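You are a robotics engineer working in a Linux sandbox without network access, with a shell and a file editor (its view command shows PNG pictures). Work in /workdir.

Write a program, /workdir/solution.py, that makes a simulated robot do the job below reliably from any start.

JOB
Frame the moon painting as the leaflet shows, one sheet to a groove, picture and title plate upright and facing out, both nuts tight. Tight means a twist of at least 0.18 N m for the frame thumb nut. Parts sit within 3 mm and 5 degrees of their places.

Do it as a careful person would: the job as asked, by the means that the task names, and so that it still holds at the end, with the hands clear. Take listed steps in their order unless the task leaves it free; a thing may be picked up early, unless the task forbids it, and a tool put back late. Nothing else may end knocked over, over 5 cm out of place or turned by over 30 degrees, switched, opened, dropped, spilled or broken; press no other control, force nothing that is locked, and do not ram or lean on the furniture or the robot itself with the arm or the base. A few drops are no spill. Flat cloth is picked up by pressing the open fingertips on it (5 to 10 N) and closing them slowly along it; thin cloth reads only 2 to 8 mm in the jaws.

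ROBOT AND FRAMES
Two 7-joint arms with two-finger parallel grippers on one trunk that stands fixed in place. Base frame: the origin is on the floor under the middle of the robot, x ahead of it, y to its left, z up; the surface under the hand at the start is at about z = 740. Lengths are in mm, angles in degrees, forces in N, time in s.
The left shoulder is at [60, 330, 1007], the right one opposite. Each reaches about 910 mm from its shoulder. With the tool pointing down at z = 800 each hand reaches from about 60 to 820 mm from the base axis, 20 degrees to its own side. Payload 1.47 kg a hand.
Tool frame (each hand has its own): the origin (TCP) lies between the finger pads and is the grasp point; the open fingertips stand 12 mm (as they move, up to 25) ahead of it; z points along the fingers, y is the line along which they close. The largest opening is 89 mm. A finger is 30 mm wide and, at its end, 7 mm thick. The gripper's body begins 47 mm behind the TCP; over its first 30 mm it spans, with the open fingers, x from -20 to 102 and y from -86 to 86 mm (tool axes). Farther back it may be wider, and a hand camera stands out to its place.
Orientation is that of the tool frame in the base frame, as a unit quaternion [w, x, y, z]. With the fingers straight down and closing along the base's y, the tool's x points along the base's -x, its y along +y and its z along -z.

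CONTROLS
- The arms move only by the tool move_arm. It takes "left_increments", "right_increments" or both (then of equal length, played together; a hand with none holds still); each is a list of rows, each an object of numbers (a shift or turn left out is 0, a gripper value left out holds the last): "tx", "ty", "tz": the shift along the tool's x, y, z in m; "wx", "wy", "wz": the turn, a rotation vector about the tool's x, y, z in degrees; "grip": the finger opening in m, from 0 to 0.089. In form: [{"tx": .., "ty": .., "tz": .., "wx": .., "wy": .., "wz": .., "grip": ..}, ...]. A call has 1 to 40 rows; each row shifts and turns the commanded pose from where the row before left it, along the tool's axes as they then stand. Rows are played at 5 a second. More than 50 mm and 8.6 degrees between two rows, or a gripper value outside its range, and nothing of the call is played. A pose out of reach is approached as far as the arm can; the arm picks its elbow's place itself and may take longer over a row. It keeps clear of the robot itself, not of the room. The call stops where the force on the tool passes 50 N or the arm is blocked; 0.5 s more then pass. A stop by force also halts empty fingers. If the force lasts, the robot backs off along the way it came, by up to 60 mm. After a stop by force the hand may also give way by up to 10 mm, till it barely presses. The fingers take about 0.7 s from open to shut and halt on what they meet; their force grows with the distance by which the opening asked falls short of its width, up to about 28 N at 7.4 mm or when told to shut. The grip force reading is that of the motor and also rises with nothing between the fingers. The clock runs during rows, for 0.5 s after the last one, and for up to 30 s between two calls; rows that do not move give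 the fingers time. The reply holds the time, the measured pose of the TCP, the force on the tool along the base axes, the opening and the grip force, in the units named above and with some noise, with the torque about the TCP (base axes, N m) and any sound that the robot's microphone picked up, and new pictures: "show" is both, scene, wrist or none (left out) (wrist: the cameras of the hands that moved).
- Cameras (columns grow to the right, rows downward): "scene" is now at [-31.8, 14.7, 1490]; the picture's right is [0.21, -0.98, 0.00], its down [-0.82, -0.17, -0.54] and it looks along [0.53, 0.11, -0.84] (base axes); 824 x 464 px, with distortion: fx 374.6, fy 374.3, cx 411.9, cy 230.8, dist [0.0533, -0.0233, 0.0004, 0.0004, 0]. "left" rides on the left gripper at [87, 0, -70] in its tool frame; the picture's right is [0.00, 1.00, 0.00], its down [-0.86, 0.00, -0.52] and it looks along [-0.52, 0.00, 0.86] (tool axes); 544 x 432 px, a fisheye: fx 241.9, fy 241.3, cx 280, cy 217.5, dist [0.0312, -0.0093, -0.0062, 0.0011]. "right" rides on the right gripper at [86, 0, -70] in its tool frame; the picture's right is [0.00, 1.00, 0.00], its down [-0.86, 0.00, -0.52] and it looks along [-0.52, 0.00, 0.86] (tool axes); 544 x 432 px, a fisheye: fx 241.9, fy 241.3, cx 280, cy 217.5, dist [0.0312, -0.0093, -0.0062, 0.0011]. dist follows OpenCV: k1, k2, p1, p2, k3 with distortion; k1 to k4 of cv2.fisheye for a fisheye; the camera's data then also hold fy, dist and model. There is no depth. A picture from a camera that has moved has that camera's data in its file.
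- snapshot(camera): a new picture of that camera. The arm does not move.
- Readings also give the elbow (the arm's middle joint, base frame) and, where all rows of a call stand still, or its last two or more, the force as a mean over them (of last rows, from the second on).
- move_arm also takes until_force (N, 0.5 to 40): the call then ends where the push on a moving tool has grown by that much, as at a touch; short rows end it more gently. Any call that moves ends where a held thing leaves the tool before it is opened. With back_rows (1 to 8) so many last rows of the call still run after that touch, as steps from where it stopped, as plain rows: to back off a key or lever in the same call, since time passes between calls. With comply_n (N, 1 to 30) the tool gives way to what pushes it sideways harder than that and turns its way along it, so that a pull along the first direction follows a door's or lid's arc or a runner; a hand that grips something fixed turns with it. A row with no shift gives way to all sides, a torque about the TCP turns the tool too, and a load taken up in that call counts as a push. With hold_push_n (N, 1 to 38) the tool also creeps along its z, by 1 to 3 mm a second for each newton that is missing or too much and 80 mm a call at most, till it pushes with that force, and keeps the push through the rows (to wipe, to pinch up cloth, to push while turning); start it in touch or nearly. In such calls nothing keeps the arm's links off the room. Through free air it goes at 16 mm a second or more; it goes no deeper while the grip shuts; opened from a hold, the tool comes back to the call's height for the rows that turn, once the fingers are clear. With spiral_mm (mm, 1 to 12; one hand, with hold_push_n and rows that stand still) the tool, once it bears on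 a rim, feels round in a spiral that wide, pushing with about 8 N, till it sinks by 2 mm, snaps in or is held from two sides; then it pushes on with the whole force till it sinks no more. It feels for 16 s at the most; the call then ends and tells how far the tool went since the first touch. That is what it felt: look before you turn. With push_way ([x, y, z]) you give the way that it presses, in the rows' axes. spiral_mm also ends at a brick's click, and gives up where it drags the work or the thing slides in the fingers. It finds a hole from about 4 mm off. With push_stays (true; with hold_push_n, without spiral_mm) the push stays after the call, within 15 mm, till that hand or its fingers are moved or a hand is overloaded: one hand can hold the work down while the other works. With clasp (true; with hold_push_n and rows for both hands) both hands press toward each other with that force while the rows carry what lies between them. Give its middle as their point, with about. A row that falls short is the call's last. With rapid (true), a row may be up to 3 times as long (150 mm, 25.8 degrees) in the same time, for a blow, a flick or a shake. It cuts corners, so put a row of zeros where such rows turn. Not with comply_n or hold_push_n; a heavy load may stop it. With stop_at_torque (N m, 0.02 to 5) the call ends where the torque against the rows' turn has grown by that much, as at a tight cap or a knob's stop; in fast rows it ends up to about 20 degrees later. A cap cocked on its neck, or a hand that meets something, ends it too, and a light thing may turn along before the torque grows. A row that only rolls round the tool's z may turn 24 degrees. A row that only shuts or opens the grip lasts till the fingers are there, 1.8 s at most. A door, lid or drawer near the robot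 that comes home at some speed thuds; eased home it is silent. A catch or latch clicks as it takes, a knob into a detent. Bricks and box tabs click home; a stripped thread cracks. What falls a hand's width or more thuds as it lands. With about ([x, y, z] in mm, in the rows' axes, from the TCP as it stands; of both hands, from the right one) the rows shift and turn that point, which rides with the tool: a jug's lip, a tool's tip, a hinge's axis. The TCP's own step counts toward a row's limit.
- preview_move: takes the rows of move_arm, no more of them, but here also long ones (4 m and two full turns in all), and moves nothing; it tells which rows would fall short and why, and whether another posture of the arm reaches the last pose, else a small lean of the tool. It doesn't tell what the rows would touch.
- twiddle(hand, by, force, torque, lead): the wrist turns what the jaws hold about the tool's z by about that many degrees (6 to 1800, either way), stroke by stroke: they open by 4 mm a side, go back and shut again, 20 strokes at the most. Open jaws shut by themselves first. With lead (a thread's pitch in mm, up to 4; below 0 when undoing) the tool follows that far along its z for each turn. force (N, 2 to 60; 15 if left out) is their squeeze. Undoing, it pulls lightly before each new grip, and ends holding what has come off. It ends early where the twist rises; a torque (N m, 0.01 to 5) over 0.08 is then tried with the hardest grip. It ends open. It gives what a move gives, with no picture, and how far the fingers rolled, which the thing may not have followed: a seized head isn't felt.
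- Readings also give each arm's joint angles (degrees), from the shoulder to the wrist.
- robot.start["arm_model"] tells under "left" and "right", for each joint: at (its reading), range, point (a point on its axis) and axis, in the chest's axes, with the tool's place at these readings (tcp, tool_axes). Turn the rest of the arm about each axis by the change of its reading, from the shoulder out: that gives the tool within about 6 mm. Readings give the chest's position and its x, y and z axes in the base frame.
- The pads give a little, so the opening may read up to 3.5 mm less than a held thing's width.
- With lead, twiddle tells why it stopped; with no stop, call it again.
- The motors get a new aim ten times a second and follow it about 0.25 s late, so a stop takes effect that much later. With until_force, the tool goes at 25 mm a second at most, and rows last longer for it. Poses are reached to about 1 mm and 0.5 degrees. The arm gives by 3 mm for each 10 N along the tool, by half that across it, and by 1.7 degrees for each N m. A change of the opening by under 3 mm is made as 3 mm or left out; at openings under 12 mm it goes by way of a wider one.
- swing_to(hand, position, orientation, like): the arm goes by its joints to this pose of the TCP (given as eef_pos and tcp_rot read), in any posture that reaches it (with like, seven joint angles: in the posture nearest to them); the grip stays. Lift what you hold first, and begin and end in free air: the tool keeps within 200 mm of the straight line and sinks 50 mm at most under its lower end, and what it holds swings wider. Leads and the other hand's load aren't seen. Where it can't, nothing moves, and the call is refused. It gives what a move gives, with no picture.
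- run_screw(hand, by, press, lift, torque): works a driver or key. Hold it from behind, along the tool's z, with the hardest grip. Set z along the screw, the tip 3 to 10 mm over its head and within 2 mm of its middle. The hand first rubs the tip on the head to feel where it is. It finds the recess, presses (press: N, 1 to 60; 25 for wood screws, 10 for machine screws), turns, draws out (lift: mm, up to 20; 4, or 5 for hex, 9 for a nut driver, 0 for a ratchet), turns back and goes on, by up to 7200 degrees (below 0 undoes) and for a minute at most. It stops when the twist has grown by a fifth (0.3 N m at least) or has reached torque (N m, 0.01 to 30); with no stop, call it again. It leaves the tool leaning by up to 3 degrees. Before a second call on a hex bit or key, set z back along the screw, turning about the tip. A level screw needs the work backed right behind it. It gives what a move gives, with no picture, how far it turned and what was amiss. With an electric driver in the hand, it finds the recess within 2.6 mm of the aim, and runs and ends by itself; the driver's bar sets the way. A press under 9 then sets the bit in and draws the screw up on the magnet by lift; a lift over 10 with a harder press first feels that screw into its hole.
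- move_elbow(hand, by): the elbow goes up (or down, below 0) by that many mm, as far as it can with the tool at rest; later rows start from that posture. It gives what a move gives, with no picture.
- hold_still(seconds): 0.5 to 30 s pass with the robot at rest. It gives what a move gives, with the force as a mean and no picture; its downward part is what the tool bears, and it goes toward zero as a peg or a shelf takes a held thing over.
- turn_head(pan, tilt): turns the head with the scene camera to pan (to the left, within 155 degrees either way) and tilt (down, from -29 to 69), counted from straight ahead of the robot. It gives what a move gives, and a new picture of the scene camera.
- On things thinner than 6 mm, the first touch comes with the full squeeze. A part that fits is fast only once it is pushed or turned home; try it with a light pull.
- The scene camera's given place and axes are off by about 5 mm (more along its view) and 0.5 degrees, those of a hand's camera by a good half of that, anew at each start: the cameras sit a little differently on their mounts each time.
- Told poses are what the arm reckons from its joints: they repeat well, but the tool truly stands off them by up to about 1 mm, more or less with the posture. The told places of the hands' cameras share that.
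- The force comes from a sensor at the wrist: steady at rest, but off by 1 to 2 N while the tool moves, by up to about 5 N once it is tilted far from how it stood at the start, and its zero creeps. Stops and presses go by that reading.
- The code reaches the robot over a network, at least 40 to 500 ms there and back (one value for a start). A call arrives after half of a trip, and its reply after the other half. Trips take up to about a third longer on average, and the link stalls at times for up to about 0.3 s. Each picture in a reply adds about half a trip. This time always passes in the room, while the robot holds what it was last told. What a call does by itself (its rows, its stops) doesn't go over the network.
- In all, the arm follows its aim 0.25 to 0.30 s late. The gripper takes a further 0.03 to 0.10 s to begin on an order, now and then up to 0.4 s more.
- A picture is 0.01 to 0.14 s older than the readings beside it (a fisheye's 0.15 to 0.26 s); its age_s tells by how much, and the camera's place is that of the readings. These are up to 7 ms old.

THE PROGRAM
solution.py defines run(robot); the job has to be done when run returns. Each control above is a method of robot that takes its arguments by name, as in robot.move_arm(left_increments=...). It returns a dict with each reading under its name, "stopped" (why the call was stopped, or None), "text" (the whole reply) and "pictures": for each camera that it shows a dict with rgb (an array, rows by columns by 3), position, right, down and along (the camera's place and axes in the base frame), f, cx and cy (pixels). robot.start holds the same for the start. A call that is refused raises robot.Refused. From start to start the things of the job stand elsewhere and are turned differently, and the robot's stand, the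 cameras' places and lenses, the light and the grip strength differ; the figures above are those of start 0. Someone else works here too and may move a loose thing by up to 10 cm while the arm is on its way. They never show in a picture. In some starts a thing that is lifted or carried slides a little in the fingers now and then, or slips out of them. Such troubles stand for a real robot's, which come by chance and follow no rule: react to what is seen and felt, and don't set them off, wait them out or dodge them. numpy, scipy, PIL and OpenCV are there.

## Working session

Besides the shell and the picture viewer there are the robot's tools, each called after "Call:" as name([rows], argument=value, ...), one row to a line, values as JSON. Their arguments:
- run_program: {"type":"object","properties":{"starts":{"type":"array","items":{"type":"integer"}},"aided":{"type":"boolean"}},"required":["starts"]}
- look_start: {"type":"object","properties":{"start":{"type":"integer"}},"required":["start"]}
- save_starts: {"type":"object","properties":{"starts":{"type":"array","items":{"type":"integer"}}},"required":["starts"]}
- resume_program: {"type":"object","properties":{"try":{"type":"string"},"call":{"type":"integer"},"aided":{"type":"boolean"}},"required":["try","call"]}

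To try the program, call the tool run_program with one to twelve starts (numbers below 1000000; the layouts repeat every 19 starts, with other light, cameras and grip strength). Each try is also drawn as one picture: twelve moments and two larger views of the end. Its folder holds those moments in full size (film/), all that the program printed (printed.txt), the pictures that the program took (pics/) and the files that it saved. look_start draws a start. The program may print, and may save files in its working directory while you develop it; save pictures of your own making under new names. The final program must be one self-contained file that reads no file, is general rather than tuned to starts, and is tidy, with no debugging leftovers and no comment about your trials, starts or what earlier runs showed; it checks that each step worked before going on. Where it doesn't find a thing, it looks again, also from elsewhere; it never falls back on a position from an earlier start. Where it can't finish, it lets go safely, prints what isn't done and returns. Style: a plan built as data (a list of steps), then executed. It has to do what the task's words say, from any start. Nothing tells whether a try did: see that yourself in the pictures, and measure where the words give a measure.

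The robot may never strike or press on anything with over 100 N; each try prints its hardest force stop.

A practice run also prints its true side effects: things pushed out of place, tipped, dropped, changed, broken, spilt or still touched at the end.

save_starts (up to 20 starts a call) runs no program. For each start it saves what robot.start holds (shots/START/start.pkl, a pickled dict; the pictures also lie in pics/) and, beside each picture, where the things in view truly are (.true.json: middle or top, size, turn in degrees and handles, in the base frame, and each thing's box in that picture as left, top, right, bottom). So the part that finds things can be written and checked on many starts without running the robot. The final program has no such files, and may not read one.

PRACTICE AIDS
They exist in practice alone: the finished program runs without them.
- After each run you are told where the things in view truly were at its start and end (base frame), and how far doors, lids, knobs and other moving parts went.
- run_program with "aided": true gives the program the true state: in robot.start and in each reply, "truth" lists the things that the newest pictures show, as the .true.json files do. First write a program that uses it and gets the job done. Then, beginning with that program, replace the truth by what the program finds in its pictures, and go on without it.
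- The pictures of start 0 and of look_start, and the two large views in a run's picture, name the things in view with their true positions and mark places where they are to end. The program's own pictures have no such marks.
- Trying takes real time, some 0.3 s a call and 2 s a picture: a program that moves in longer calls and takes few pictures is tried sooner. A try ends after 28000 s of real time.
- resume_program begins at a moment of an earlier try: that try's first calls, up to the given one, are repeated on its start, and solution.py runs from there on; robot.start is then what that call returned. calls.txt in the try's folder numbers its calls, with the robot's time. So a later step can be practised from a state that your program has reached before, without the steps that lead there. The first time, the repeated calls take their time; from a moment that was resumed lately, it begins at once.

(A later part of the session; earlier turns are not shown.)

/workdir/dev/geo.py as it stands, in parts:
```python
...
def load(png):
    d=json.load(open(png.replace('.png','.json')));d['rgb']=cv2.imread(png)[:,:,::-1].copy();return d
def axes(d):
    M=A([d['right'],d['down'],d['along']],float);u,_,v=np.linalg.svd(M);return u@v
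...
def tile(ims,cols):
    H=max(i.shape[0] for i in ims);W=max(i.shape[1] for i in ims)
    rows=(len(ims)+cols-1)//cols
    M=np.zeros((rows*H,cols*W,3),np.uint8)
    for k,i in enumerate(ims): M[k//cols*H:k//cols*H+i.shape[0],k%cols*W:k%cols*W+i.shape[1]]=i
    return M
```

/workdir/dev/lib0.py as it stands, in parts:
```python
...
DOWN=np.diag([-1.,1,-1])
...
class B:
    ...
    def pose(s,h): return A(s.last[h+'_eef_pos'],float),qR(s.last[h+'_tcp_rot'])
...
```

```bash
cd /workdir; sed 's/ J \[.*\] t / t /' runs/005_start1/printed.txt | cut -c1-330
```

```text
go right [ 400. -330. 1050.] err [ 0.2 -0.1 -0.7] 0.11 None F [-0.2, -0.1, -0.3] op 88.8 t 1.6
go left [400.  85. 950.] err [-0.3 -0.3 -0.3] 0.07 None F [-0.6, 0.1, 0.2] op 56.0 t 2.8
go left [400.  85. 869.] err [0.5 0.6 1. ] 0.22 None F [-0.3, -0.2, 0.3] op 56.0 t 3.9
go left [400.  85. 869.] err [ 0.6 -0.4 -0.5] 0.3 None F [-0.2, -0.1, 0.1] op 56.0 t 4.7
go left [400.  85. 869.] err [-1.   0.4 -0.3] 0.35 None F [0.0, -0.1, 0.0] op 56.0 t 5.5
go left [400.  85. 869.] err [ 0.6 -0.2 -0.3] 0.13 None F [-0.3, 0.0, 0.1] op 56.0 t 6.4
grip left 0 36.1 28.1 [-0.3, 0.0, 0.0] None
go left [ 400.   85. 1050.] err [-0.4  0.3  0.3] 0.13 None F [-0.1, 0.0, -0.9] op 36.1 t 9.5
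go left [ 400.   85. 1050.] err [-0.4 -0.4 -0.2] 0.12 None F [-0.1, -0.1, -0.5] op 36.1 t 13.5
go left [ 580.9  192.7 1050. ] err [0.5 0.7 1.4] 0.48 None F [-0.1, 0.0, -0.1] op 36.1 t 17.6
go left [ 580.9  192.7 1030. ] err [-0.8 -0.5 -0.4] 0.25 None F [-0.2, 0.0, -0.9] op 36.1 t 18.6
go left [ 580.9  192.7 1030. ] err [ 0.5  0.2 -0.7] 0.52 None F [-0.2, -0.1, -0.5] op 36.1 t 19.4
go left [ 580.9  192.7 1030. ] err [0.  0.1 0.4] 0.47 None F [0.0, 0.1, -0.3] op 36.1 t 20.3
go left [ 580.9  192.7 1030. ] err [-0.2  0.2  0.2] 0.25 None F [-0.1, 0.1, -0.4] op 36.1 t 21.1
go left [ 580.7  192.9 1005. ] err [ 0.3 -0.3 16.9] 0.0 stopped in row 8 (left hand): the force on the tool changed by as much as was asked; the commanded pose now lies on the row's line, as far along as the tool got F [0.0, -0.1, 0.4] op 36.1 t 23.4
   TEXT ["left joints allow a turn about the tool's z of: [280.0, -70.0]", "stopped in row 8 (left hand): the force on the tool changed by as much as was asked; the commanded pose now lies on the row's line, as far along as the tool got"]
   torque [0.02, 0.0, 0.0]
   TEXT ["left joints allow a turn about the tool's z of: [280.0, -70.0]", 'the left tool went since the first touch: [-1.9, -1.3, -80.6]']
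[579.4 191.4 941.3]
go left [579.4 191.4 905. ] err [-0.4 -0.3  0.7] 0.11 None F [1.2, 0.3, 0.3] op 36.1 t 36.3
   TEXT ["left joints allow a turn about the tool's z of: [310.0, -80.0]"]
   torque [0.01, -0.03, 0.0]
go left [580.9 192.7 900. ] err [-0.2 -1.3  0.1] 0.25 None F [-0.8, -1.5, 0.1] op 36.1 t 37.2
go left [580.9 192.7 900. ] err [-0.2 -0.8  0.1] 0.25 None F [-1.5, -2.9, 0.5] op 36.1 t 38.0
go left [580.9 192.7 900. ] err [-0.3 -0.2  0.1] 0.31 None F [-1.4, -3.0, 0.4] op 36.1 t 38.9
go left [580.9 192.7 900. ] err [-0.1  0.3  0.3] 0.27 None F [-1.4, -3.0, 0.3] op 36.1 t 39.7
go left [580.8 193.  875. ] err [ 0.5  0.7 14.1] 0.26 stopped in row 9 (left hand): the force on the tool changed by as much as was asked; the commanded pose now lies on the row's line, as far along as the tool got F [-1.7, -0.8, 1.3] op 36.1 t 42.2
   TEXT ["left joints allow a turn about the tool's z of: [290.0, -80.0]", "stopped in row 9 (left hand): the force on the tool changed by as much as was asked; the commanded pose now lies on the row's line, as far along as the tool got"]
   torque [-0.09, -0.01, 0.0]
[([397.0, 174.0, 808.0], 112.0, 0, [752.0, 864.0]), ([581.0, 194.0, 829.0], -92.0, 0, [773.0, 886.0])]
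grip left 56 55.7 0.1 [-0.2, -0.1, 0.3] None
[([397.0, 174.0, 808.0], 112.0, 0, [752.0, 864.0]), ([581.0, 194.0, 824.0], -93.0, 0, [768.0, 880.0])]
go left [580.9 192.7 960. ] err [-0.8 -0.4 -0.7] 0.34 None F [-0.2, 0.2, -0.5] op 55.7 t 45.1
go left [580.9 192.7 960. ] err [-0.3  0.  -0.3] 0.47 None F [-0.3, 0.0, 0.2] op 55.7 t 49.3
go left [397. 174. 950.] err [-0.3 -0.7  0.2] 0.31 None F [0.0, 0.1, 0.2] op 55.7 t 51.1
go left [397. 174. 869.] err [ 0.  -0.3  0.1] 0.45 None F [-0.3, 0.3, 0.1] op 55.7 t 52.1
go left [397. 174. 869.] err [-0.1  0.  -0.2] 0.29 None F [-0.3, 0.1, 0.1] op 55.7 t 53.0
go left [397. 174. 869.] err [ 0.2  0.1 -0.2] 0.21 None F [-0.2, 0.1, 0.3] op 55.7 t 53.9
go left [397. 174. 869.] err [0.1 0.  0.6] 0.21 None F [-0.3, 0.2, 0.3] op 55.7 t 54.7
grip left 0 36.1 27.5 [-0.3, 0.2, 0.1] None
go left [ 397.  174. 1050.] err [  0.5   0.  -61.6] 0.4 stopped in row 4 (left hand): the held thing left the tool; the commanded pose is now the measured one F [-0.4, 0.2, 0.2] op 0.0 t 57.3
go left [ 397.  174. 1050.] err [-0.1  1.1  0.2] 0.17 None F [0.0, 0.3, 0.0] op 0.0 t 58.4
go left [ 575.1   26.8 1050. ] err [-0.2 -1.1 -1.1] 0.22 None F [-0.1, 0.0, -0.1] op 0.0 t 60.4
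go left [ 575.1   26.8 1030. ] err [-0.2  0.1  0.4] 0.27 None F [-0.3, -0.1, 0.1] op 0.0 t 61.2
go left [ 575.1   26.8 1030. ] err [0.9 0.6 0.3] 0.3 None F [-0.2, 0.0, 0.2] op 0.0 t 62.1
go left [ 575.1   26.8 1030. ] err [ 0.  -0.8  0.2] 0.27 None F [-0.3, 0.2, 0.2] op 0.0 t 62.9
go left [ 575.1   26.8 1030. ] err [-0.5  0.6 -0.3] 0.22 None F [-0.4, 0.0, 0.2] op 0.0 t 63.8
go left [ 574.6   27.4 1005. ] err [-0.1 -0.8  0.3] 0.0 None F [-0.2, 0.1, 0.4] op 0.0 t 67.2
   TEXT ["left joints allow a turn about the tool's z of: [130.0, -240.0]"]
   torque [-0.02, -0.03, 0.01]
go left [574.5  26.6 905. ] err [ 0.8  0.8 24.8] 0.11 stopped in row 18 (left hand): the force on the tool changed by as much as was asked; the commanded pose now lies on the row's line, as far along as the tool got F [-0.5, 0.0, 0.9] op 0.0 t 71.7
   TEXT ["left joints allow a turn about the tool's z of: [140.0, -250.0]", "stopped in row 18 (left hand): the force on the tool changed by as much as was asked; the commanded pose now lies on the row's line, as far along as the tool got"]
   torque [0.01, -0.06, 0.0]
go left [575.1  26.8 900. ] err [ 3.9  0.3 30.7] 1.69 None F [-9.3, 9.2, 40.3] op 0.0 t 72.6
go left [575.1  26.8 900. ] err [ 7.   0.3 29.2] 1.4 stopped in row 1 (left hand): the force on the tool passed its limit at 76 N (the readings are from after the stop); the commanded pose is now the measured one F [-0.4, -0.1, 0.5] op 0.0 t 73.5
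go left [575.1  26.8 900. ] err [ 4.5  0.1 22.1] 1.2 stopped in row 1 (left hand): the force on the tool passed its limit at 60 N (the readings are from after the stop); the commanded pose is now the measured one F [0.0, 0.0, 0.2] op 0.0 t 74.5
go left [575.1  26.8 900. ] err [ 4.8 -0.5 22.2] 1.15 None F [-2.8, 5.4, 28.1] op 0.0 t 75.3
go left [579.9  26.3 875. ] err [ 0.9  0.1 47.4] 0.11 stopped in row 4 (left hand): the force on the tool changed by as much as was asked; the commanded pose now lies on the row's line, as far along as the tool got F [-0.5, 0.2, 0.4] op 0.0 t 76.8
   TEXT ["left joints allow a turn about the tool's z of: [140.0, -250.0]", 'stops so far: 2, the hardest at 76 N', "stopped in row 4 (left hand): the force on the tool changed by as much as was asked; the commanded pose now lies on the row's line, as far along as the tool got"]
   torque [-0.03, -0.07, 0.0]
[([400.0, 176.0, 808.0], 110.0, 0, [752.0, 864.0]), ([580.0, 194.0, 824.0], -93.0, 0, [768.0, 880.0])]
grip left 56 56.8 0.1 [1.5, 0.4, 2.4] None
[([400.0, 176.0, 808.0], 110.0, 0, [752.0, 864.0]), ([572.0, 195.0, 830.0], -93.0, 7, [772.0, 888.0])]
go left [575.1  26.8 960. ] err [-0.6 -0.4 -1.6] 0.37 None F [-0.4, 0.1, 0.0] op 56.3 t 80.4
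go left [575.1  26.8 960. ] err [ 0.2 -0.2 -0.3] 0.39 None F [-0.2, 0.0, 0.1] op 56.3 t 82.4
```

```bash
cd /workdir; cat > dev/e4.py <<'E'
def run(robot):
    b=B(robot)
    def mv(tag,rows,**k):
        b.last=r=robot.move_arm(left_increments=rows,**k); p,R=b.pose('left')
        print(tag,p,np.degrees(Rot.from_matrix(R@DOWN.T).as_rotvec()).round(2),r['left_contact_force'],r['left_wrist_torque'],r['t'],r['stopped'])
    for i in range(4): mv('zero',[{}])
    for i in range(4): mv('zero5',[{}]*5)
    for i in range(4):
        b.last=r=robot.hold_still(seconds=1); print('hold',r['left_eef_pos'],r['left_tcp_rot'],r['left_contact_force'],r['left_wrist_torque'])
    for i in range(8): mv('0.1',[{'tz':0.0001}])
    for i in range(8): mv('1',[{'tz':0.001}])
    for i in range(8): mv('5',[{'tz':0.005}])
    for i in range(8): mv('5x1',[{'tz':0.001}]*5)
    for i in range(8): mv('40',[{'tz':0.04*(1 if i%2 else -1)}])
    for i in range(8): mv('40+0',[{'tz':0.04*(1 if i%2 else -1)},{},{}])
    for i in range(6): mv('40+0.1',[{'tz':0.04*(1 if i%2 else -1)},{'tz':0.0001},{'tz':-0.0001}])
    for i in range(8): mv('uf',[{'tz':0.002*(1 if i%2 else -1)}]*3,until_force=3)
    for i in range(4): mv('grip',[{'grip':0.03+0.02*(i%2)}])
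    print(robot.preview_move(left_increments=[{'tx':-0.5},{'wz':100}]))
    print(robot.preview_move(left_increments=[{'tx':-0.05},{'wz':-100}]))
    print(b.last['text'])
E
cat dev/lib0.py dev/e4.py > solution.py
```

```text
(no output)
```

Call:
run_program(starts=[1])

```text
start 1: the program ran to its end; ended at 89 s after 80 calls; force stops 0; side effects: none; picture: runs/006_start1/film.png
truly, at the start (base frame, mm): frame foot middle [570.0, 110.0, 829.0], turned -92.0 degrees; grooved frame side middle [397.0, 174.0, 808.0], turned 112.0 degrees; grooved frame side middle [400.0, 85.0, 808.0], turned 5.0 degrees; backing board middle [605.0, 399.0, 808.0], turned -92.0 degrees; moon painting middle [489.0, -178.0, 808.0], turned -92.0 degrees; window mount middle [505.0, 402.0, 808.0], turned -92.0 degrees; acrylic pane middle [595.0, -180.0, 808.0], turned -92.0 degrees; frame top rail middle [455.0, 113.0, 759.0], turned -92.0 degrees; title plate middle [420.0, -76.0, 767.0], turned -92.0 degrees; frame thumb nut middle [570.0, 280.0, 759.0], turned 95.0 degrees; frame thumb nut middle [478.0, -33.0, 759.0], turned -145.0 degrees; picture frame board middle [540.0, 111.0, 757.0], turned -92.0 degrees; picture frame leaflet middle [846.0, 138.0, 873.0], turned -90.0 degrees
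truly, at the end (base frame, mm): frame foot middle [570.0, 110.0, 829.0], turned -92.0 degrees; grooved frame side middle [397.0, 174.0, 808.0], turned 112.0 degrees; grooved frame side middle [400.0, 85.0, 808.0], turned 5.0 degrees; backing board middle [605.0, 399.0, 808.0], turned -92.0 degrees; moon painting middle [489.0, -178.0, 808.0], turned -92.0 degrees; window mount middle [505.0, 402.0, 808.0], turned -92.0 degrees; acrylic pane middle [595.0, -180.0, 808.0], turned -92.0 degrees; frame top rail middle [455.0, 113.0, 759.0], turned -92.0 degrees; title plate middle [420.0, -76.0, 767.0], turned -92.0 degrees; frame thumb nut middle [570.0, 280.0, 759.0], turned 95.0 degrees; frame thumb nut middle [478.0, -33.0, 759.0], turned -145.0 degrees; picture frame board middle [540.0, 111.0, 757.0], turned -92.0 degrees; picture frame leaflet middle [846.0, 138.0, 873.0], turned -90.0 degrees
5, 0.1, 0.3] [-0.01, -0.08, 0.0] 73.0 None
40+0.1 [435.3 159.  918.2] [0.   0.   0.11] [-0.4, -0.1, 0.4] [0.03, -0.06, 0.0] 74.2 None
uf [434.8 158.5 924. ] [0.   0.   0.11] [-0.3, 0.1, 0.1] [-0.01, -0.06, 0.0] 75.5 None
uf [435.2 158.3 917.9] [0.   0.   0.11] [-0.3, 0.0, 0.3] [0.0, -0.04, 0.0] 76.7 None
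uf [434.5 158.8 924. ] [0.   0.   0.11] [-0.4, 0.1, 0.1] [-0.01, -0.06, 0.0] 78.0 None
uf [435.4 158.5 918.3] [0.   0.   0.11] [-0.4, 0.1, 0.2] [-0.01, -0.06, 0.0] 79.2 None
uf [434.7 158.4 924.2] [0.   0.   0.11] [-0.3, 0.0, 0.1] [0.0, -0.04, -0.01] 80.4 None
uf [435.3 158.3 918.1] [0.   0.   0.11] [-0.3, 0.1, 0.4] [-0.02, -0.04, 0.01] 81.7 None
uf [434.7 158.4 924.4] [0.   0.   0.11] [-0.5, -0.1, 0.2] [0.02, -0.07, 0.0] 82.9 None
uf [435.1 158.2 918.2] [0. 0. 0.] [-0.4, 0.1, 0.2] [-0.01, -0.05, 0.01] 84.2 None
grip [435.4 158.4 918.3] [0.   0.   0.11] [-0.2, 0.1, 0.2] [-0.01, -0.03, 0.0] 85.4 None
grip [435.4 158.4 918.3] [0.   0.   0.11] [-0.3, 0.0, 0.2] [0.01, -0.04, 0.0] 86.5 None
grip [435.4 158.4 918.3] [0.   0.   0.11] [-0.2, 0.2, 0.3] [-0.02, -0.02, 0.0] 87.5 None
grip [435.4 158.4 918.3] [0.   0.   0.11] [-0.1, 0.1, 0.4] [-0.01, -0.01, 0.0] 88.7 None
{'stopped': None, 'text': 'left hand would fall short: row 1, 2 (row 1: the arm is stretched; short by 191.0 mm and 0.0 degrees; no clear posture reaches the last pose from here)', 'left hand would fall short': 'row 1, 2 (row 1: the arm is stretched; short by 191.0 mm and 0.0 degrees; no clear posture reaches the last pose from here)', 'pictures': {}}
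{'stopped': None, 'text': 'every row is in reach', 'every row is in reach': '', 'pictures': {}}
t: 88.7
left_eef_pos: [435.4, 158.4, 918.3]
left_tcp_rot: [0.0, -0.001, 1.0, 0.0]
left_contact_force: [-0.1, 0.1, 0.4]
left_mean force: [-0.21, 0.05, 0.26]
left_wrist_torque: [-0.01, -0.01, 0.0]
left_opening: 50.1
left_grip_force: 0.0
left_joint angles: [35.4, -7.5, -10.6, 133.5, -1.7, 53.9, -154.0]
left_elbow: [76.2, 330.0, 1304.0]
right_eef_pos: [419.3, -196.2, 1064.2]
right_tcp_rot: [0.001, 0.0, 1.0, -0.001]
right_contact_force: [0.0, 0.1, 0.1]
right_mean force: [-0.12, 0.05, -0.12]
right_wrist_torque: [0.01, -0.01, 0.01]
right_opening: 88.8
right_grip_force: 0.1
right_joint angles: [81.1, -30.5, -47.0, 118.8, -22.0, 83.6, -139.0]
right_elbow: [80.1, -452.0, 1278.0]
left joints allow a turn about the tool's z of: [20.0, -330.0]
chest position: [-0.1, -0.1, 1007.1]
chest axes: [[1.0, 0.0, 0.0], [0.0, 1.0, 0.0], [0.0, 0.0, 1.0]]
head pan, tilt: [10.3, 50.9]
```

```bash
cd /workdir; cat runs/006_start1/printed.txt | cut -c1-700 | sed 's/ None$//'
```

```text
zero [ 434.8  158.7 1007. ] [0. 0. 0.] [0.0, 0.0, 0.0] [0.0, 0.0, 0.0] 0.8
zero [ 434.8  158.7 1007. ] [0. 0. 0.] [-0.1, 0.0, 0.0] [0.0, -0.01, 0.0] 1.7
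zero [ 434.8  158.7 1007. ] [0. 0. 0.] [0.0, 0.0, 0.0] [0.0, 0.01, 0.0] 2.5
zero [ 434.8  158.7 1007. ] [0. 0. 0.] [0.0, 0.0, 0.0] [0.0, 0.0, 0.01] 3.4
zero5 [ 434.8  158.7 1007. ] [0. 0. 0.] [0.1, 0.0, -0.1] [0.0, 0.01, 0.0] 5.0
zero5 [ 434.8  158.7 1007. ] [0. 0. 0.] [-0.1, 0.0, 0.0] [0.0, -0.01, 0.0] 6.7
zero5 [ 434.8  158.7 1007. ] [0. 0. 0.] [0.1, 0.0, 0.0] [0.0, 0.01, 0.0] 8.3
zero5 [ 434.8  158.7 1007. ] [0. 0. 0.] [0.0, 0.0, 0.0] [0.0, 0.0, 0.0] 9.9
hold [434.8, 158.7, 1007.0] [0.0, 0.0, 1.0, 0.0] [0.1, 0.0, 0.1] [0.0, 0.02, 0.0]
hold [434.8, 158.7, 1007.0] [0.0, 0.0, 1.0, 0.0] [0.1, 0.2, 0.1] [-0.02, 0.01, 0.0]
hold [434.8, 158.7, 1007.0] [0.0, 0.0, 1.0, 0.0] [0.0, 0.1, 0.1] [-0.01, 0.0, 0.0]
hold [434.8, 158.7, 1007.0] [0.0, 0.0, 1.0, 0.0] [0.1, 0.0, 0.1] [0.0, 0.01, 0.0]
0.1 [ 434.8  158.7 1007. ] [0. 0. 0.] [-0.1, 0.0, 0.2] [-0.01, -0.01, 0.0] 17.3
0.1 [ 434.8  158.7 1007. ] [0. 0. 0.] [0.1, 0.1, 0.2] [-0.01, 0.01, 0.0] 18.1
0.1 [ 434.8  158.7 1007. ] [0. 0. 0.] [0.1, 0.1, 0.1] [-0.01, 0.01, 0.0] 19.0
0.1 [ 434.8  158.7 1007. ] [0. 0. 0.] [0.1, 0.1, 0.1] [-0.01, 0.01, 0.0] 19.8
0.1 [ 434.8  158.7 1007. ] [0. 0. 0.] [0.0, 0.1, 0.1] [-0.02, 0.01, 0.0] 20.7
0.1 [ 434.9  158.6 1005.7] [0.   0.   0.11] [0.0, 0.0, 0.1] [0.01, 0.0, 0.0] 21.5
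0.1 [ 434.9  158.6 1005.8] [0.   0.   0.11] [0.0, 0.1, 0.1] [-0.01, -0.01, 0.0] 22.4
0.1 [ 434.9  158.6 1005.8] [0.   0.   0.11] [0.2, -0.1, 0.2] [0.02, 0.02, 0.0] 23.2
1 [ 435.   158.4 1004.9] [0.   0.   0.11] [0.1, 0.0, 0.2] [0.01, 0.01, 0.01] 24.1
1 [ 434.7  158.5 1003.8] [0.   0.   0.11] [0.0, 0.0, 0.1] [0.01, -0.01, 0.01] 24.9
1 [ 434.8  158.5 1002.8] [0.   0.   0.11] [0.1, 0.0, 0.1] [0.0, 0.01, 0.01] 25.8
1 [ 434.8  158.6 1002.8] [0.   0.   0.11] [0.0, 0.0, 0.1] [-0.01, 0.01, 0.0] 26.6
1 [ 435.1  158.6 1000.7] [0.   0.   0.11] [0.0, 0.0, 0.3] [0.01, -0.01, 0.01] 27.4
1 [ 435.   158.7 1000. ] [0.   0.   0.11] [0.0, -0.2, 0.0] [0.04, 0.01, 0.0] 28.3
1 [435.  158.7 999.8] [0.   0.   0.11] [0.0, -0.1, 0.2] [0.03, 0.0, 0.01] 29.1
1 [434.9 158.7 998.8] [0.   0.   0.11] [-0.1, 0.1, 0.2] [-0.01, -0.01, 0.01] 30.0
5 [435.1 158.4 992.9] [0.   0.   0.11] [0.0, -0.1, 0.4] [0.02, 0.0, 0.01] 30.8
5 [435.2 158.3 988. ] [0.   0.   0.11] [0.1, -0.1, 0.0] [0.02, 0.0, 0.01] 31.7
5 [434.5 157.9 983.2] [0.   0.   0.11] [0.0, 0.1, 0.3] [-0.01, -0.01, 0.0] 32.5
5 [434.6 158.2 977.7] [0.   0.11 0.11] [0.1, 0.1, 0.3] [-0.01, 0.02, 0.01] 33.4
5 [435.1 158.8 973.6] [0.   0.   0.11] [0.0, 0.1, 0.3] [0.0, -0.01, 0.01] 34.2
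5 [434.8 158.1 968. ] [0.   0.   0.11] [-0.2, 0.1, 0.5] [-0.02, -0.03, 0.0] 35.0
5 [434.6 158.2 962.7] [0.   0.   0.11] [-0.2, 0.1, 0.4] [-0.01, -0.02, 0.01] 35.9
5 [434.8 158.5 958.5] [0.   0.   0.11] [0.0, -0.1, 0.2] [0.02, 0.0, 0.01] 36.7
5x1 [434.9 157.9 952.7] [0.   0.   0.11] [-0.1, -0.1, 0.2] [0.01, -0.01, 0.0] 38.4
5x1 [435.3 158.5 948.3] [0.   0.   0.11] [0.0, 0.0, 0.2] [0.0, -0.01, 0.0] 40.0
5x1 [434.9 158.6 943.3] [0.   0.   0.11] [-0.1, 0.1, 0.2] [-0.01, -0.01, 0.0] 41.7
5x1 [435.2 158.3 937.8] [0.   0.   0.11] [-0.2, 0.0, 0.3] [-0.01, -0.02, 0.01] 43.3
5x1 [434.3 158.2 933.1] [0.   0.   0.11] [-0.1, -0.1, 0.2] [0.02, -0.02, 0.0] 45.0
5x1 [434.5 158.3 928.6] [0.   0.   0.11] [-0.2, 0.0, 0.3] [0.0, -0.02, 0.01] 46.6
5x1 [434.6 158.5 922.6] [0.   0.   0.11] [-0.2, 0.0, 0.1] [0.01, -0.03, 0.01] 48.2
5x1 [435.1 158.2 918.3] [0.   0.   0.11] [-0.4, 0.0, 0.3] [0.0, -0.07, 0.01] 49.9
40 [433.9 158.7 958.1] [ 0.   -0.11  0.11] [-0.3, 0.1, -0.1] [-0.01, -0.04, -0.01] 50.8
40 [434.6 158.8 918.2] [0.   0.   0.11] [-0.2, -0.1, 0.3] [0.01, -0.03, 0.0] 51.7
40 [434.4 158.5 957.7] [0. 0. 0.] [-0.1, 0.0, 0.1] [0.0, -0.02, 0.0] 52.6
40 [434.9 158.9 917.9] [0.   0.   0.11] [-0.3, -0.1, 0.0] [0.03, -0.04, 0.01] 53.4
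40 [435.2 158.6 958.1] [0.   0.   0.11] [-0.2, -0.1, 0.7] [0.02, -0.04, 0.01] 54.3
40 [435.  158.2 918.6] [0.   0.   0.11] [-0.2, 0.3, -0.2] [-0.03, -0.05, 0.01] 55.1
40 [434.8 158.8 958.1] [0.   0.   0.11] [-0.3, -0.3, 0.0] [0.05, -0.05, 0.0] 56.0
40 [435.1 158.9 917.8] [0.   0.   0.11] [0.0, 0.1, -0.1] [0.0, -0.01, 0.0] 56.8
40+0 [434.4 158.3 958.2] [0.   0.   0.11] [-0.4, 0.0, 0.2] [0.0, -0.06, 0.0] 58.0
40+0 [435.  158.6 918.5] [0.   0.   0.11] [-0.2, 0.2, 0.1] [-0.03, -0.04, 0.0] 59.3
40+0 [434.8 158.8 957.8] [0.   0.   0.11] [-0.2, 0.1, 0.1] [0.0, -0.03, 0.0] 60.5
40+0 [434.4 158.5 918.7] [0.   0.   0.11] [-0.3, 0.0, 0.1] [0.01, -0.05, 0.01] 61.8
40+0 [434.8 158.4 958.2] [0.   0.   0.11] [-0.3, 0.2, 0.1] [-0.03, -0.05, 0.0] 63.0
40+0 [434.5 158.6 918.2] [0.   0.   0.11] [-0.3, 0.1, 0.2] [-0.01, -0.05, 0.0] 64.3
40+0 [434.7 158.4 958.5] [0.   0.   0.11] [-0.2, -0.1, 0.1] [0.02, -0.03, 0.0] 65.5
40+0 [434.2 158.7 918.3] [0.   0.   0.11] [-0.3, 0.2, 0.1] [-0.02, -0.04, 0.01] 66.8
40+0.1 [434.4 158.4 958. ] [0.   0.   0.11] [-0.1, 0.1, 0.2] [-0.01, -0.01, 0.0] 68.0
40+0.1 [434.8 158.6 918. ] [0.   0.   0.11] [-0.2, 0.0, 0.2] [0.01, -0.03, 0.0] 69.2
40+0.1 [434.8 158.3 957.8] [0.   0.   0.11] [-0.5, 0.0, 0.0] [0.01, -0.08, 0.0] 70.5
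40+0.1 [435.3 158.7 918.2] [0.   0.   0.11] [-0.5, 0.1, 0.2] [-0.01, -0.07, 0.01] 71.7
40+0.1 [435.3 158.4 958.1] [0.   0.   0.11] [-0.5, 0.1, 0.3] [-0.01, -0.08, 0.0] 73.0
40+0.1 [435.3 159.  918.2] [0.   0.   0.11] [-0.4, -0.1, 0.4] [0.03, -0.06, 0.0] 74.2
uf [434.8 158.5 924. ] [0.   0.   0.11] [-0.3, 0.1, 0.1] [-0.01, -0.06, 0.0] 75.5
uf [435.2 158.3 917.9] [0.   0.   0.11] [-0.3, 0.0, 0.3] [0.0, -0.04, 0.0] 76.7
uf [434.5 158.8 924. ] [0.   0.   0.11] [-0.4, 0.1, 0.1] [-0.01, -0.06, 0.0] 78.0
uf [435.4 158.5 918.3] [0.   0.   0.11] [-0.4, 0.1, 0.2] [-0.01, -0.06, 0.0] 79.2
uf [434.7 158.4 924.2] [0.   0.   0.11] [-0.3, 0.0, 0.1] [0.0, -0.04, -0.01] 80.4
uf [435.3 158.3 918.1] [0.   0.   0.11] [-0.3, 0.1, 0.4] [-0.02, -0.04, 0.01] 81.7
uf [434.7 158.4 924.4] [0.   0.   0.11] [-0.5, -0.1, 0.2] [0.02, -0.07, 0.0] 82.9
uf [435.1 158.2 918.2] [0. 0. 0.] [-0.4, 0.1, 0.2] [-0.01, -0.05, 0.01] 84.2
grip [435.4 158.4 918.3] [0.   0.   0.11] [-0.2, 0.1, 0.2] [-0.01, -0.03, 0.0] 85.4
grip [435.4 158.4 918.3] [0.   0.   0.11] [-0.3, 0.0, 0.2] [0.01, -0.04, 0.0] 86.5
grip [435.4 158.4 918.3] [0.   0.   0.11] [-0.2, 0.2, 0.3] [-0.02, -0.02, 0.0] 87.5
grip [435.4 158.4 918.3] [0.   0.   0.11] [-0.1, 0.1, 0.4] [-0.01, -0.01, 0.0] 88.7
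{'stopped': None, 'text': 'left hand would fall short: row 1, 2 (row 1: the arm is stretched; short by 191.0 mm and 0.0 degrees; no clear posture reaches the last pose from here)', 'left hand would fall short': 'row 1, 2 (row 1: the arm is stretched; short by 191.0 mm and 0.0 degrees; no clear posture reaches the last pose from here)', 'pictures': {}}
{'stopped': None, 'text': 'every row is in reach', 'every row is in reach': '', 'pictures': {}}
t: 88.7
left_eef_pos: [435.4, 158.4, 918.3]
left_tcp_rot: [0.0, -0.001, 1.0, 0.0]
left_contact_force: [-0.1, 0.1, 0.4]
left_mean force: [-0.21, 0.05, 0.26]
left_wrist_torque: [-0.01, -0.01, 0.0]
left_opening: 50.1
left_grip_force: 0.0
left_joint angles: [35.4, -7.5, -10.6, 133.5, -1.7, 53.9, -154.0]
left_elbow: [76.2, 330.0, 1304.0]
right_eef_pos: [419.3, -196.2, 1064.2]
right_tcp_rot: [0.001, 0.0, 1.0, -0.001]
right_contact_force: [0.0, 0.1, 0.1]
right_mean force: [-0.12, 0.05, -0.12]
right_wrist_torque: [0.01, -0.01, 0.01]
right_opening: 88.8
right_grip_force: 0.1
right_joint angles: [81.1, -30.5, -47.0, 118.8, -22.0, 83.6, -139.0]
right_elbow: [80.1, -452.0, 1278.0]
left joints allow a turn about the tool's z of: [20.0, -330.0]
chest position: [-0.1, -0.1, 1007.1]
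chest axes: [[1.0, 0.0, 0.0], [0.0, 1.0, 0.0], [0.0, 0.0, 1.0]]
head pan, tilt: [10.3, 50.9]
```

```bash
mkdir -p /workdir/src; cd /workdir; cat > src/10_geometry.py <<'E'
# ---------------------------------------------------------------- geometry
# Lengths are in mm and angles in degrees. A pose is a 4 x 4 matrix.

X, Y, Z = np.eye(3)


def vec(*values):
    return np.array(values, float)


def unit(v):
    return v / (np.linalg.norm(v, axis=-1, keepdims=True) + 1e-12)


def pose(axes=None, origin=(0, 0, 0)):
    T = np.eye(4)
    if axes is not None:
        T[:3, :3] = axes
    T[:3, 3] = origin
    return T


def shift(x=0.0, y=0.0, z=0.0):
    return pose(None, (x, y, z))


def turn(axis, degrees):
    return pose(cv2.Rodrigues(np.radians(degrees) * np.asarray(axis, float))[0])


def nudge(step):
    """The pose that shifts by step[:3] and turns by the rotation vector step[3:]."""
    return pose(cv2.Rodrigues(np.radians(np.asarray(step[3:6], float)))[0], step[:3])


def inverse(T):
    return pose(T[:3, :3].T, -T[:3, :3].T @ T[:3, 3])


def place(T, points):
    return np.asarray(points, float) @ T[:3, :3].T + T[:3, 3]


def turn_vector(axes):
    return Rotation.from_matrix(axes[:3, :3]).as_rotvec(degrees=True)


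def distance(S, T):
    return float(np.linalg.norm(S[:3, 3] - T[:3, 3]))


def angle(S, T):
    return float(np.linalg.norm(turn_vector(S[:3, :3].T @ T[:3, :3])))


def wrap(degrees):
    return (degrees + 180) % 360 - 180


def heading(v):
    return float(np.degrees(np.arctan2(v[1], v[0])))


def tilt(T):
    return float(np.degrees(np.arccos(np.clip(T[2, 2], -1, 1))))


def level(x, y, z, yaw):
    return shift(x, y, z) @ turn(Z, yaw)


def levelled(T, z=None):
    return level(T[0, 3], T[1, 3], T[2, 3] if z is None else z, heading(T[:3, 0]))


def raised(T, height):
    return shift(z=height) @ T


def grid(*axes):
    return np.stack(np.meshgrid(*axes, indexing='ij'), -1).astype(float)


class Box:
    """A cuboid from low to high in the frame T."""

    def __init__(self, low, high, T=None):
        self.low, self.high = np.minimum(low, high).astype(float), np.maximum(low, high).astype(float)
        self.T = np.eye(4) if T is None else T

    def at(self, T):
        return Box(self.low, self.high, T @ self.T)

    def grown(self, margin):
        return Box(self.low - margin, self.high + margin, self.T)

    def local(self, points):
        return (points - self.T[:3, 3]) @ self.T[:3, :3]

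    def gap(self, points):
        """Distance of each point from the box, below zero inside it."""
        q = self.local(points)
        d = np.maximum(self.low - q, q - self.high)
        return np.linalg.norm(np.maximum(d, 0), axis=-1) + np.minimum(d.max(-1), 0)

    def hides(self, eye, points, slack=1.5):
        """Whether the box lies between the eye and each point."""
        start = self.local(eye)
        ray = self.local(points) - start
        ray = np.where(np.abs(ray) < 1e-9, 1e-9, ray)
        a, b = (self.low - start) / ray, (self.high - start) / ray
        enter, leave = np.minimum(a, b).max(-1), np.maximum(a, b).min(-1)
        return (enter < leave) & (leave > 0) & (enter < 1 - slack / np.linalg.norm(ray, axis=-1))

    def skin(self, spacing):
        """Points all over the box's faces."""
        counts = np.maximum(2, np.ceil((self.high - self.low) / spacing).astype(int) + 1)
        points = grid(*[np.linspace(a, b, n) for a, b, n in zip(self.low, self.high, counts)]).reshape(-1, 3)
        outer = (np.isclose(points, self.low) | np.isclose(points, self.high)).any(1)
        return place(self.T, points[outer])


E
cat > /tmp/t.py <<'E'
import sys;sys.path.insert(0,'dev')
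from geo import *
ims=[cv2.resize(cv2.imread(f'shots/{s}/pics/000_left.png')[::-1,::-1],None,fx=.62,fy=.62,interpolation=cv2.INTER_AREA) for s in range(19)]
cv2.imwrite('pics/a.png',tile(ims,5))
for s in range(19):
    d=json.load(open(f'shots/{s}/pics/000_left.json'));print(s,d['f'],d['fy'],d['cx'],d['cy'],d['dist'],end=' | ')
    d=json.load(open(f'shots/{s}/pics/000_scene.json'));print(d['position'],d['f'])
E
python3 /tmp/t.py | head -8
```

```text
0 241.9 241.3 280.0 217.5 [0.0312, -0.0093, -0.0062, 0.0011] | [-31.8, 14.7, 1490.0] 374.6
1 241.9 241.3 280.0 217.5 [0.0312, -0.0093, -0.0062, 0.0011] | [-24.8, 14.0, 1498.2] 311.1
2 241.9 241.3 280.0 217.5 [0.0312, -0.0093, -0.0062, 0.0011] | [-29.8, 13.5, 1491.9] 348.2
3 241.9 241.3 280.0 217.5 [0.0312, -0.0093, -0.0062, 0.0011] | [-32.7, 26.0, 1492.6] 361.1
4 241.9 241.3 280.0 217.5 [0.0312, -0.0093, -0.0062, 0.0011] | [-32.0, 8.2, 1488.5] 317.5
5 241.9 241.3 280.0 217.5 [0.0312, -0.0093, -0.0062, 0.0011] | [-31.1, 5.0, 1489.2] 327.7
6 241.9 241.3 280.0 217.5 [0.0312, -0.0093, -0.0062, 0.0011] | [-27.1, 16.6, 1495.9] 337.1
7 241.9 241.3 280.0 217.5 [0.0312, -0.0093, -0.0062, 0.0011] | [-30.2, 27.2, 1496.0] 370.7
```

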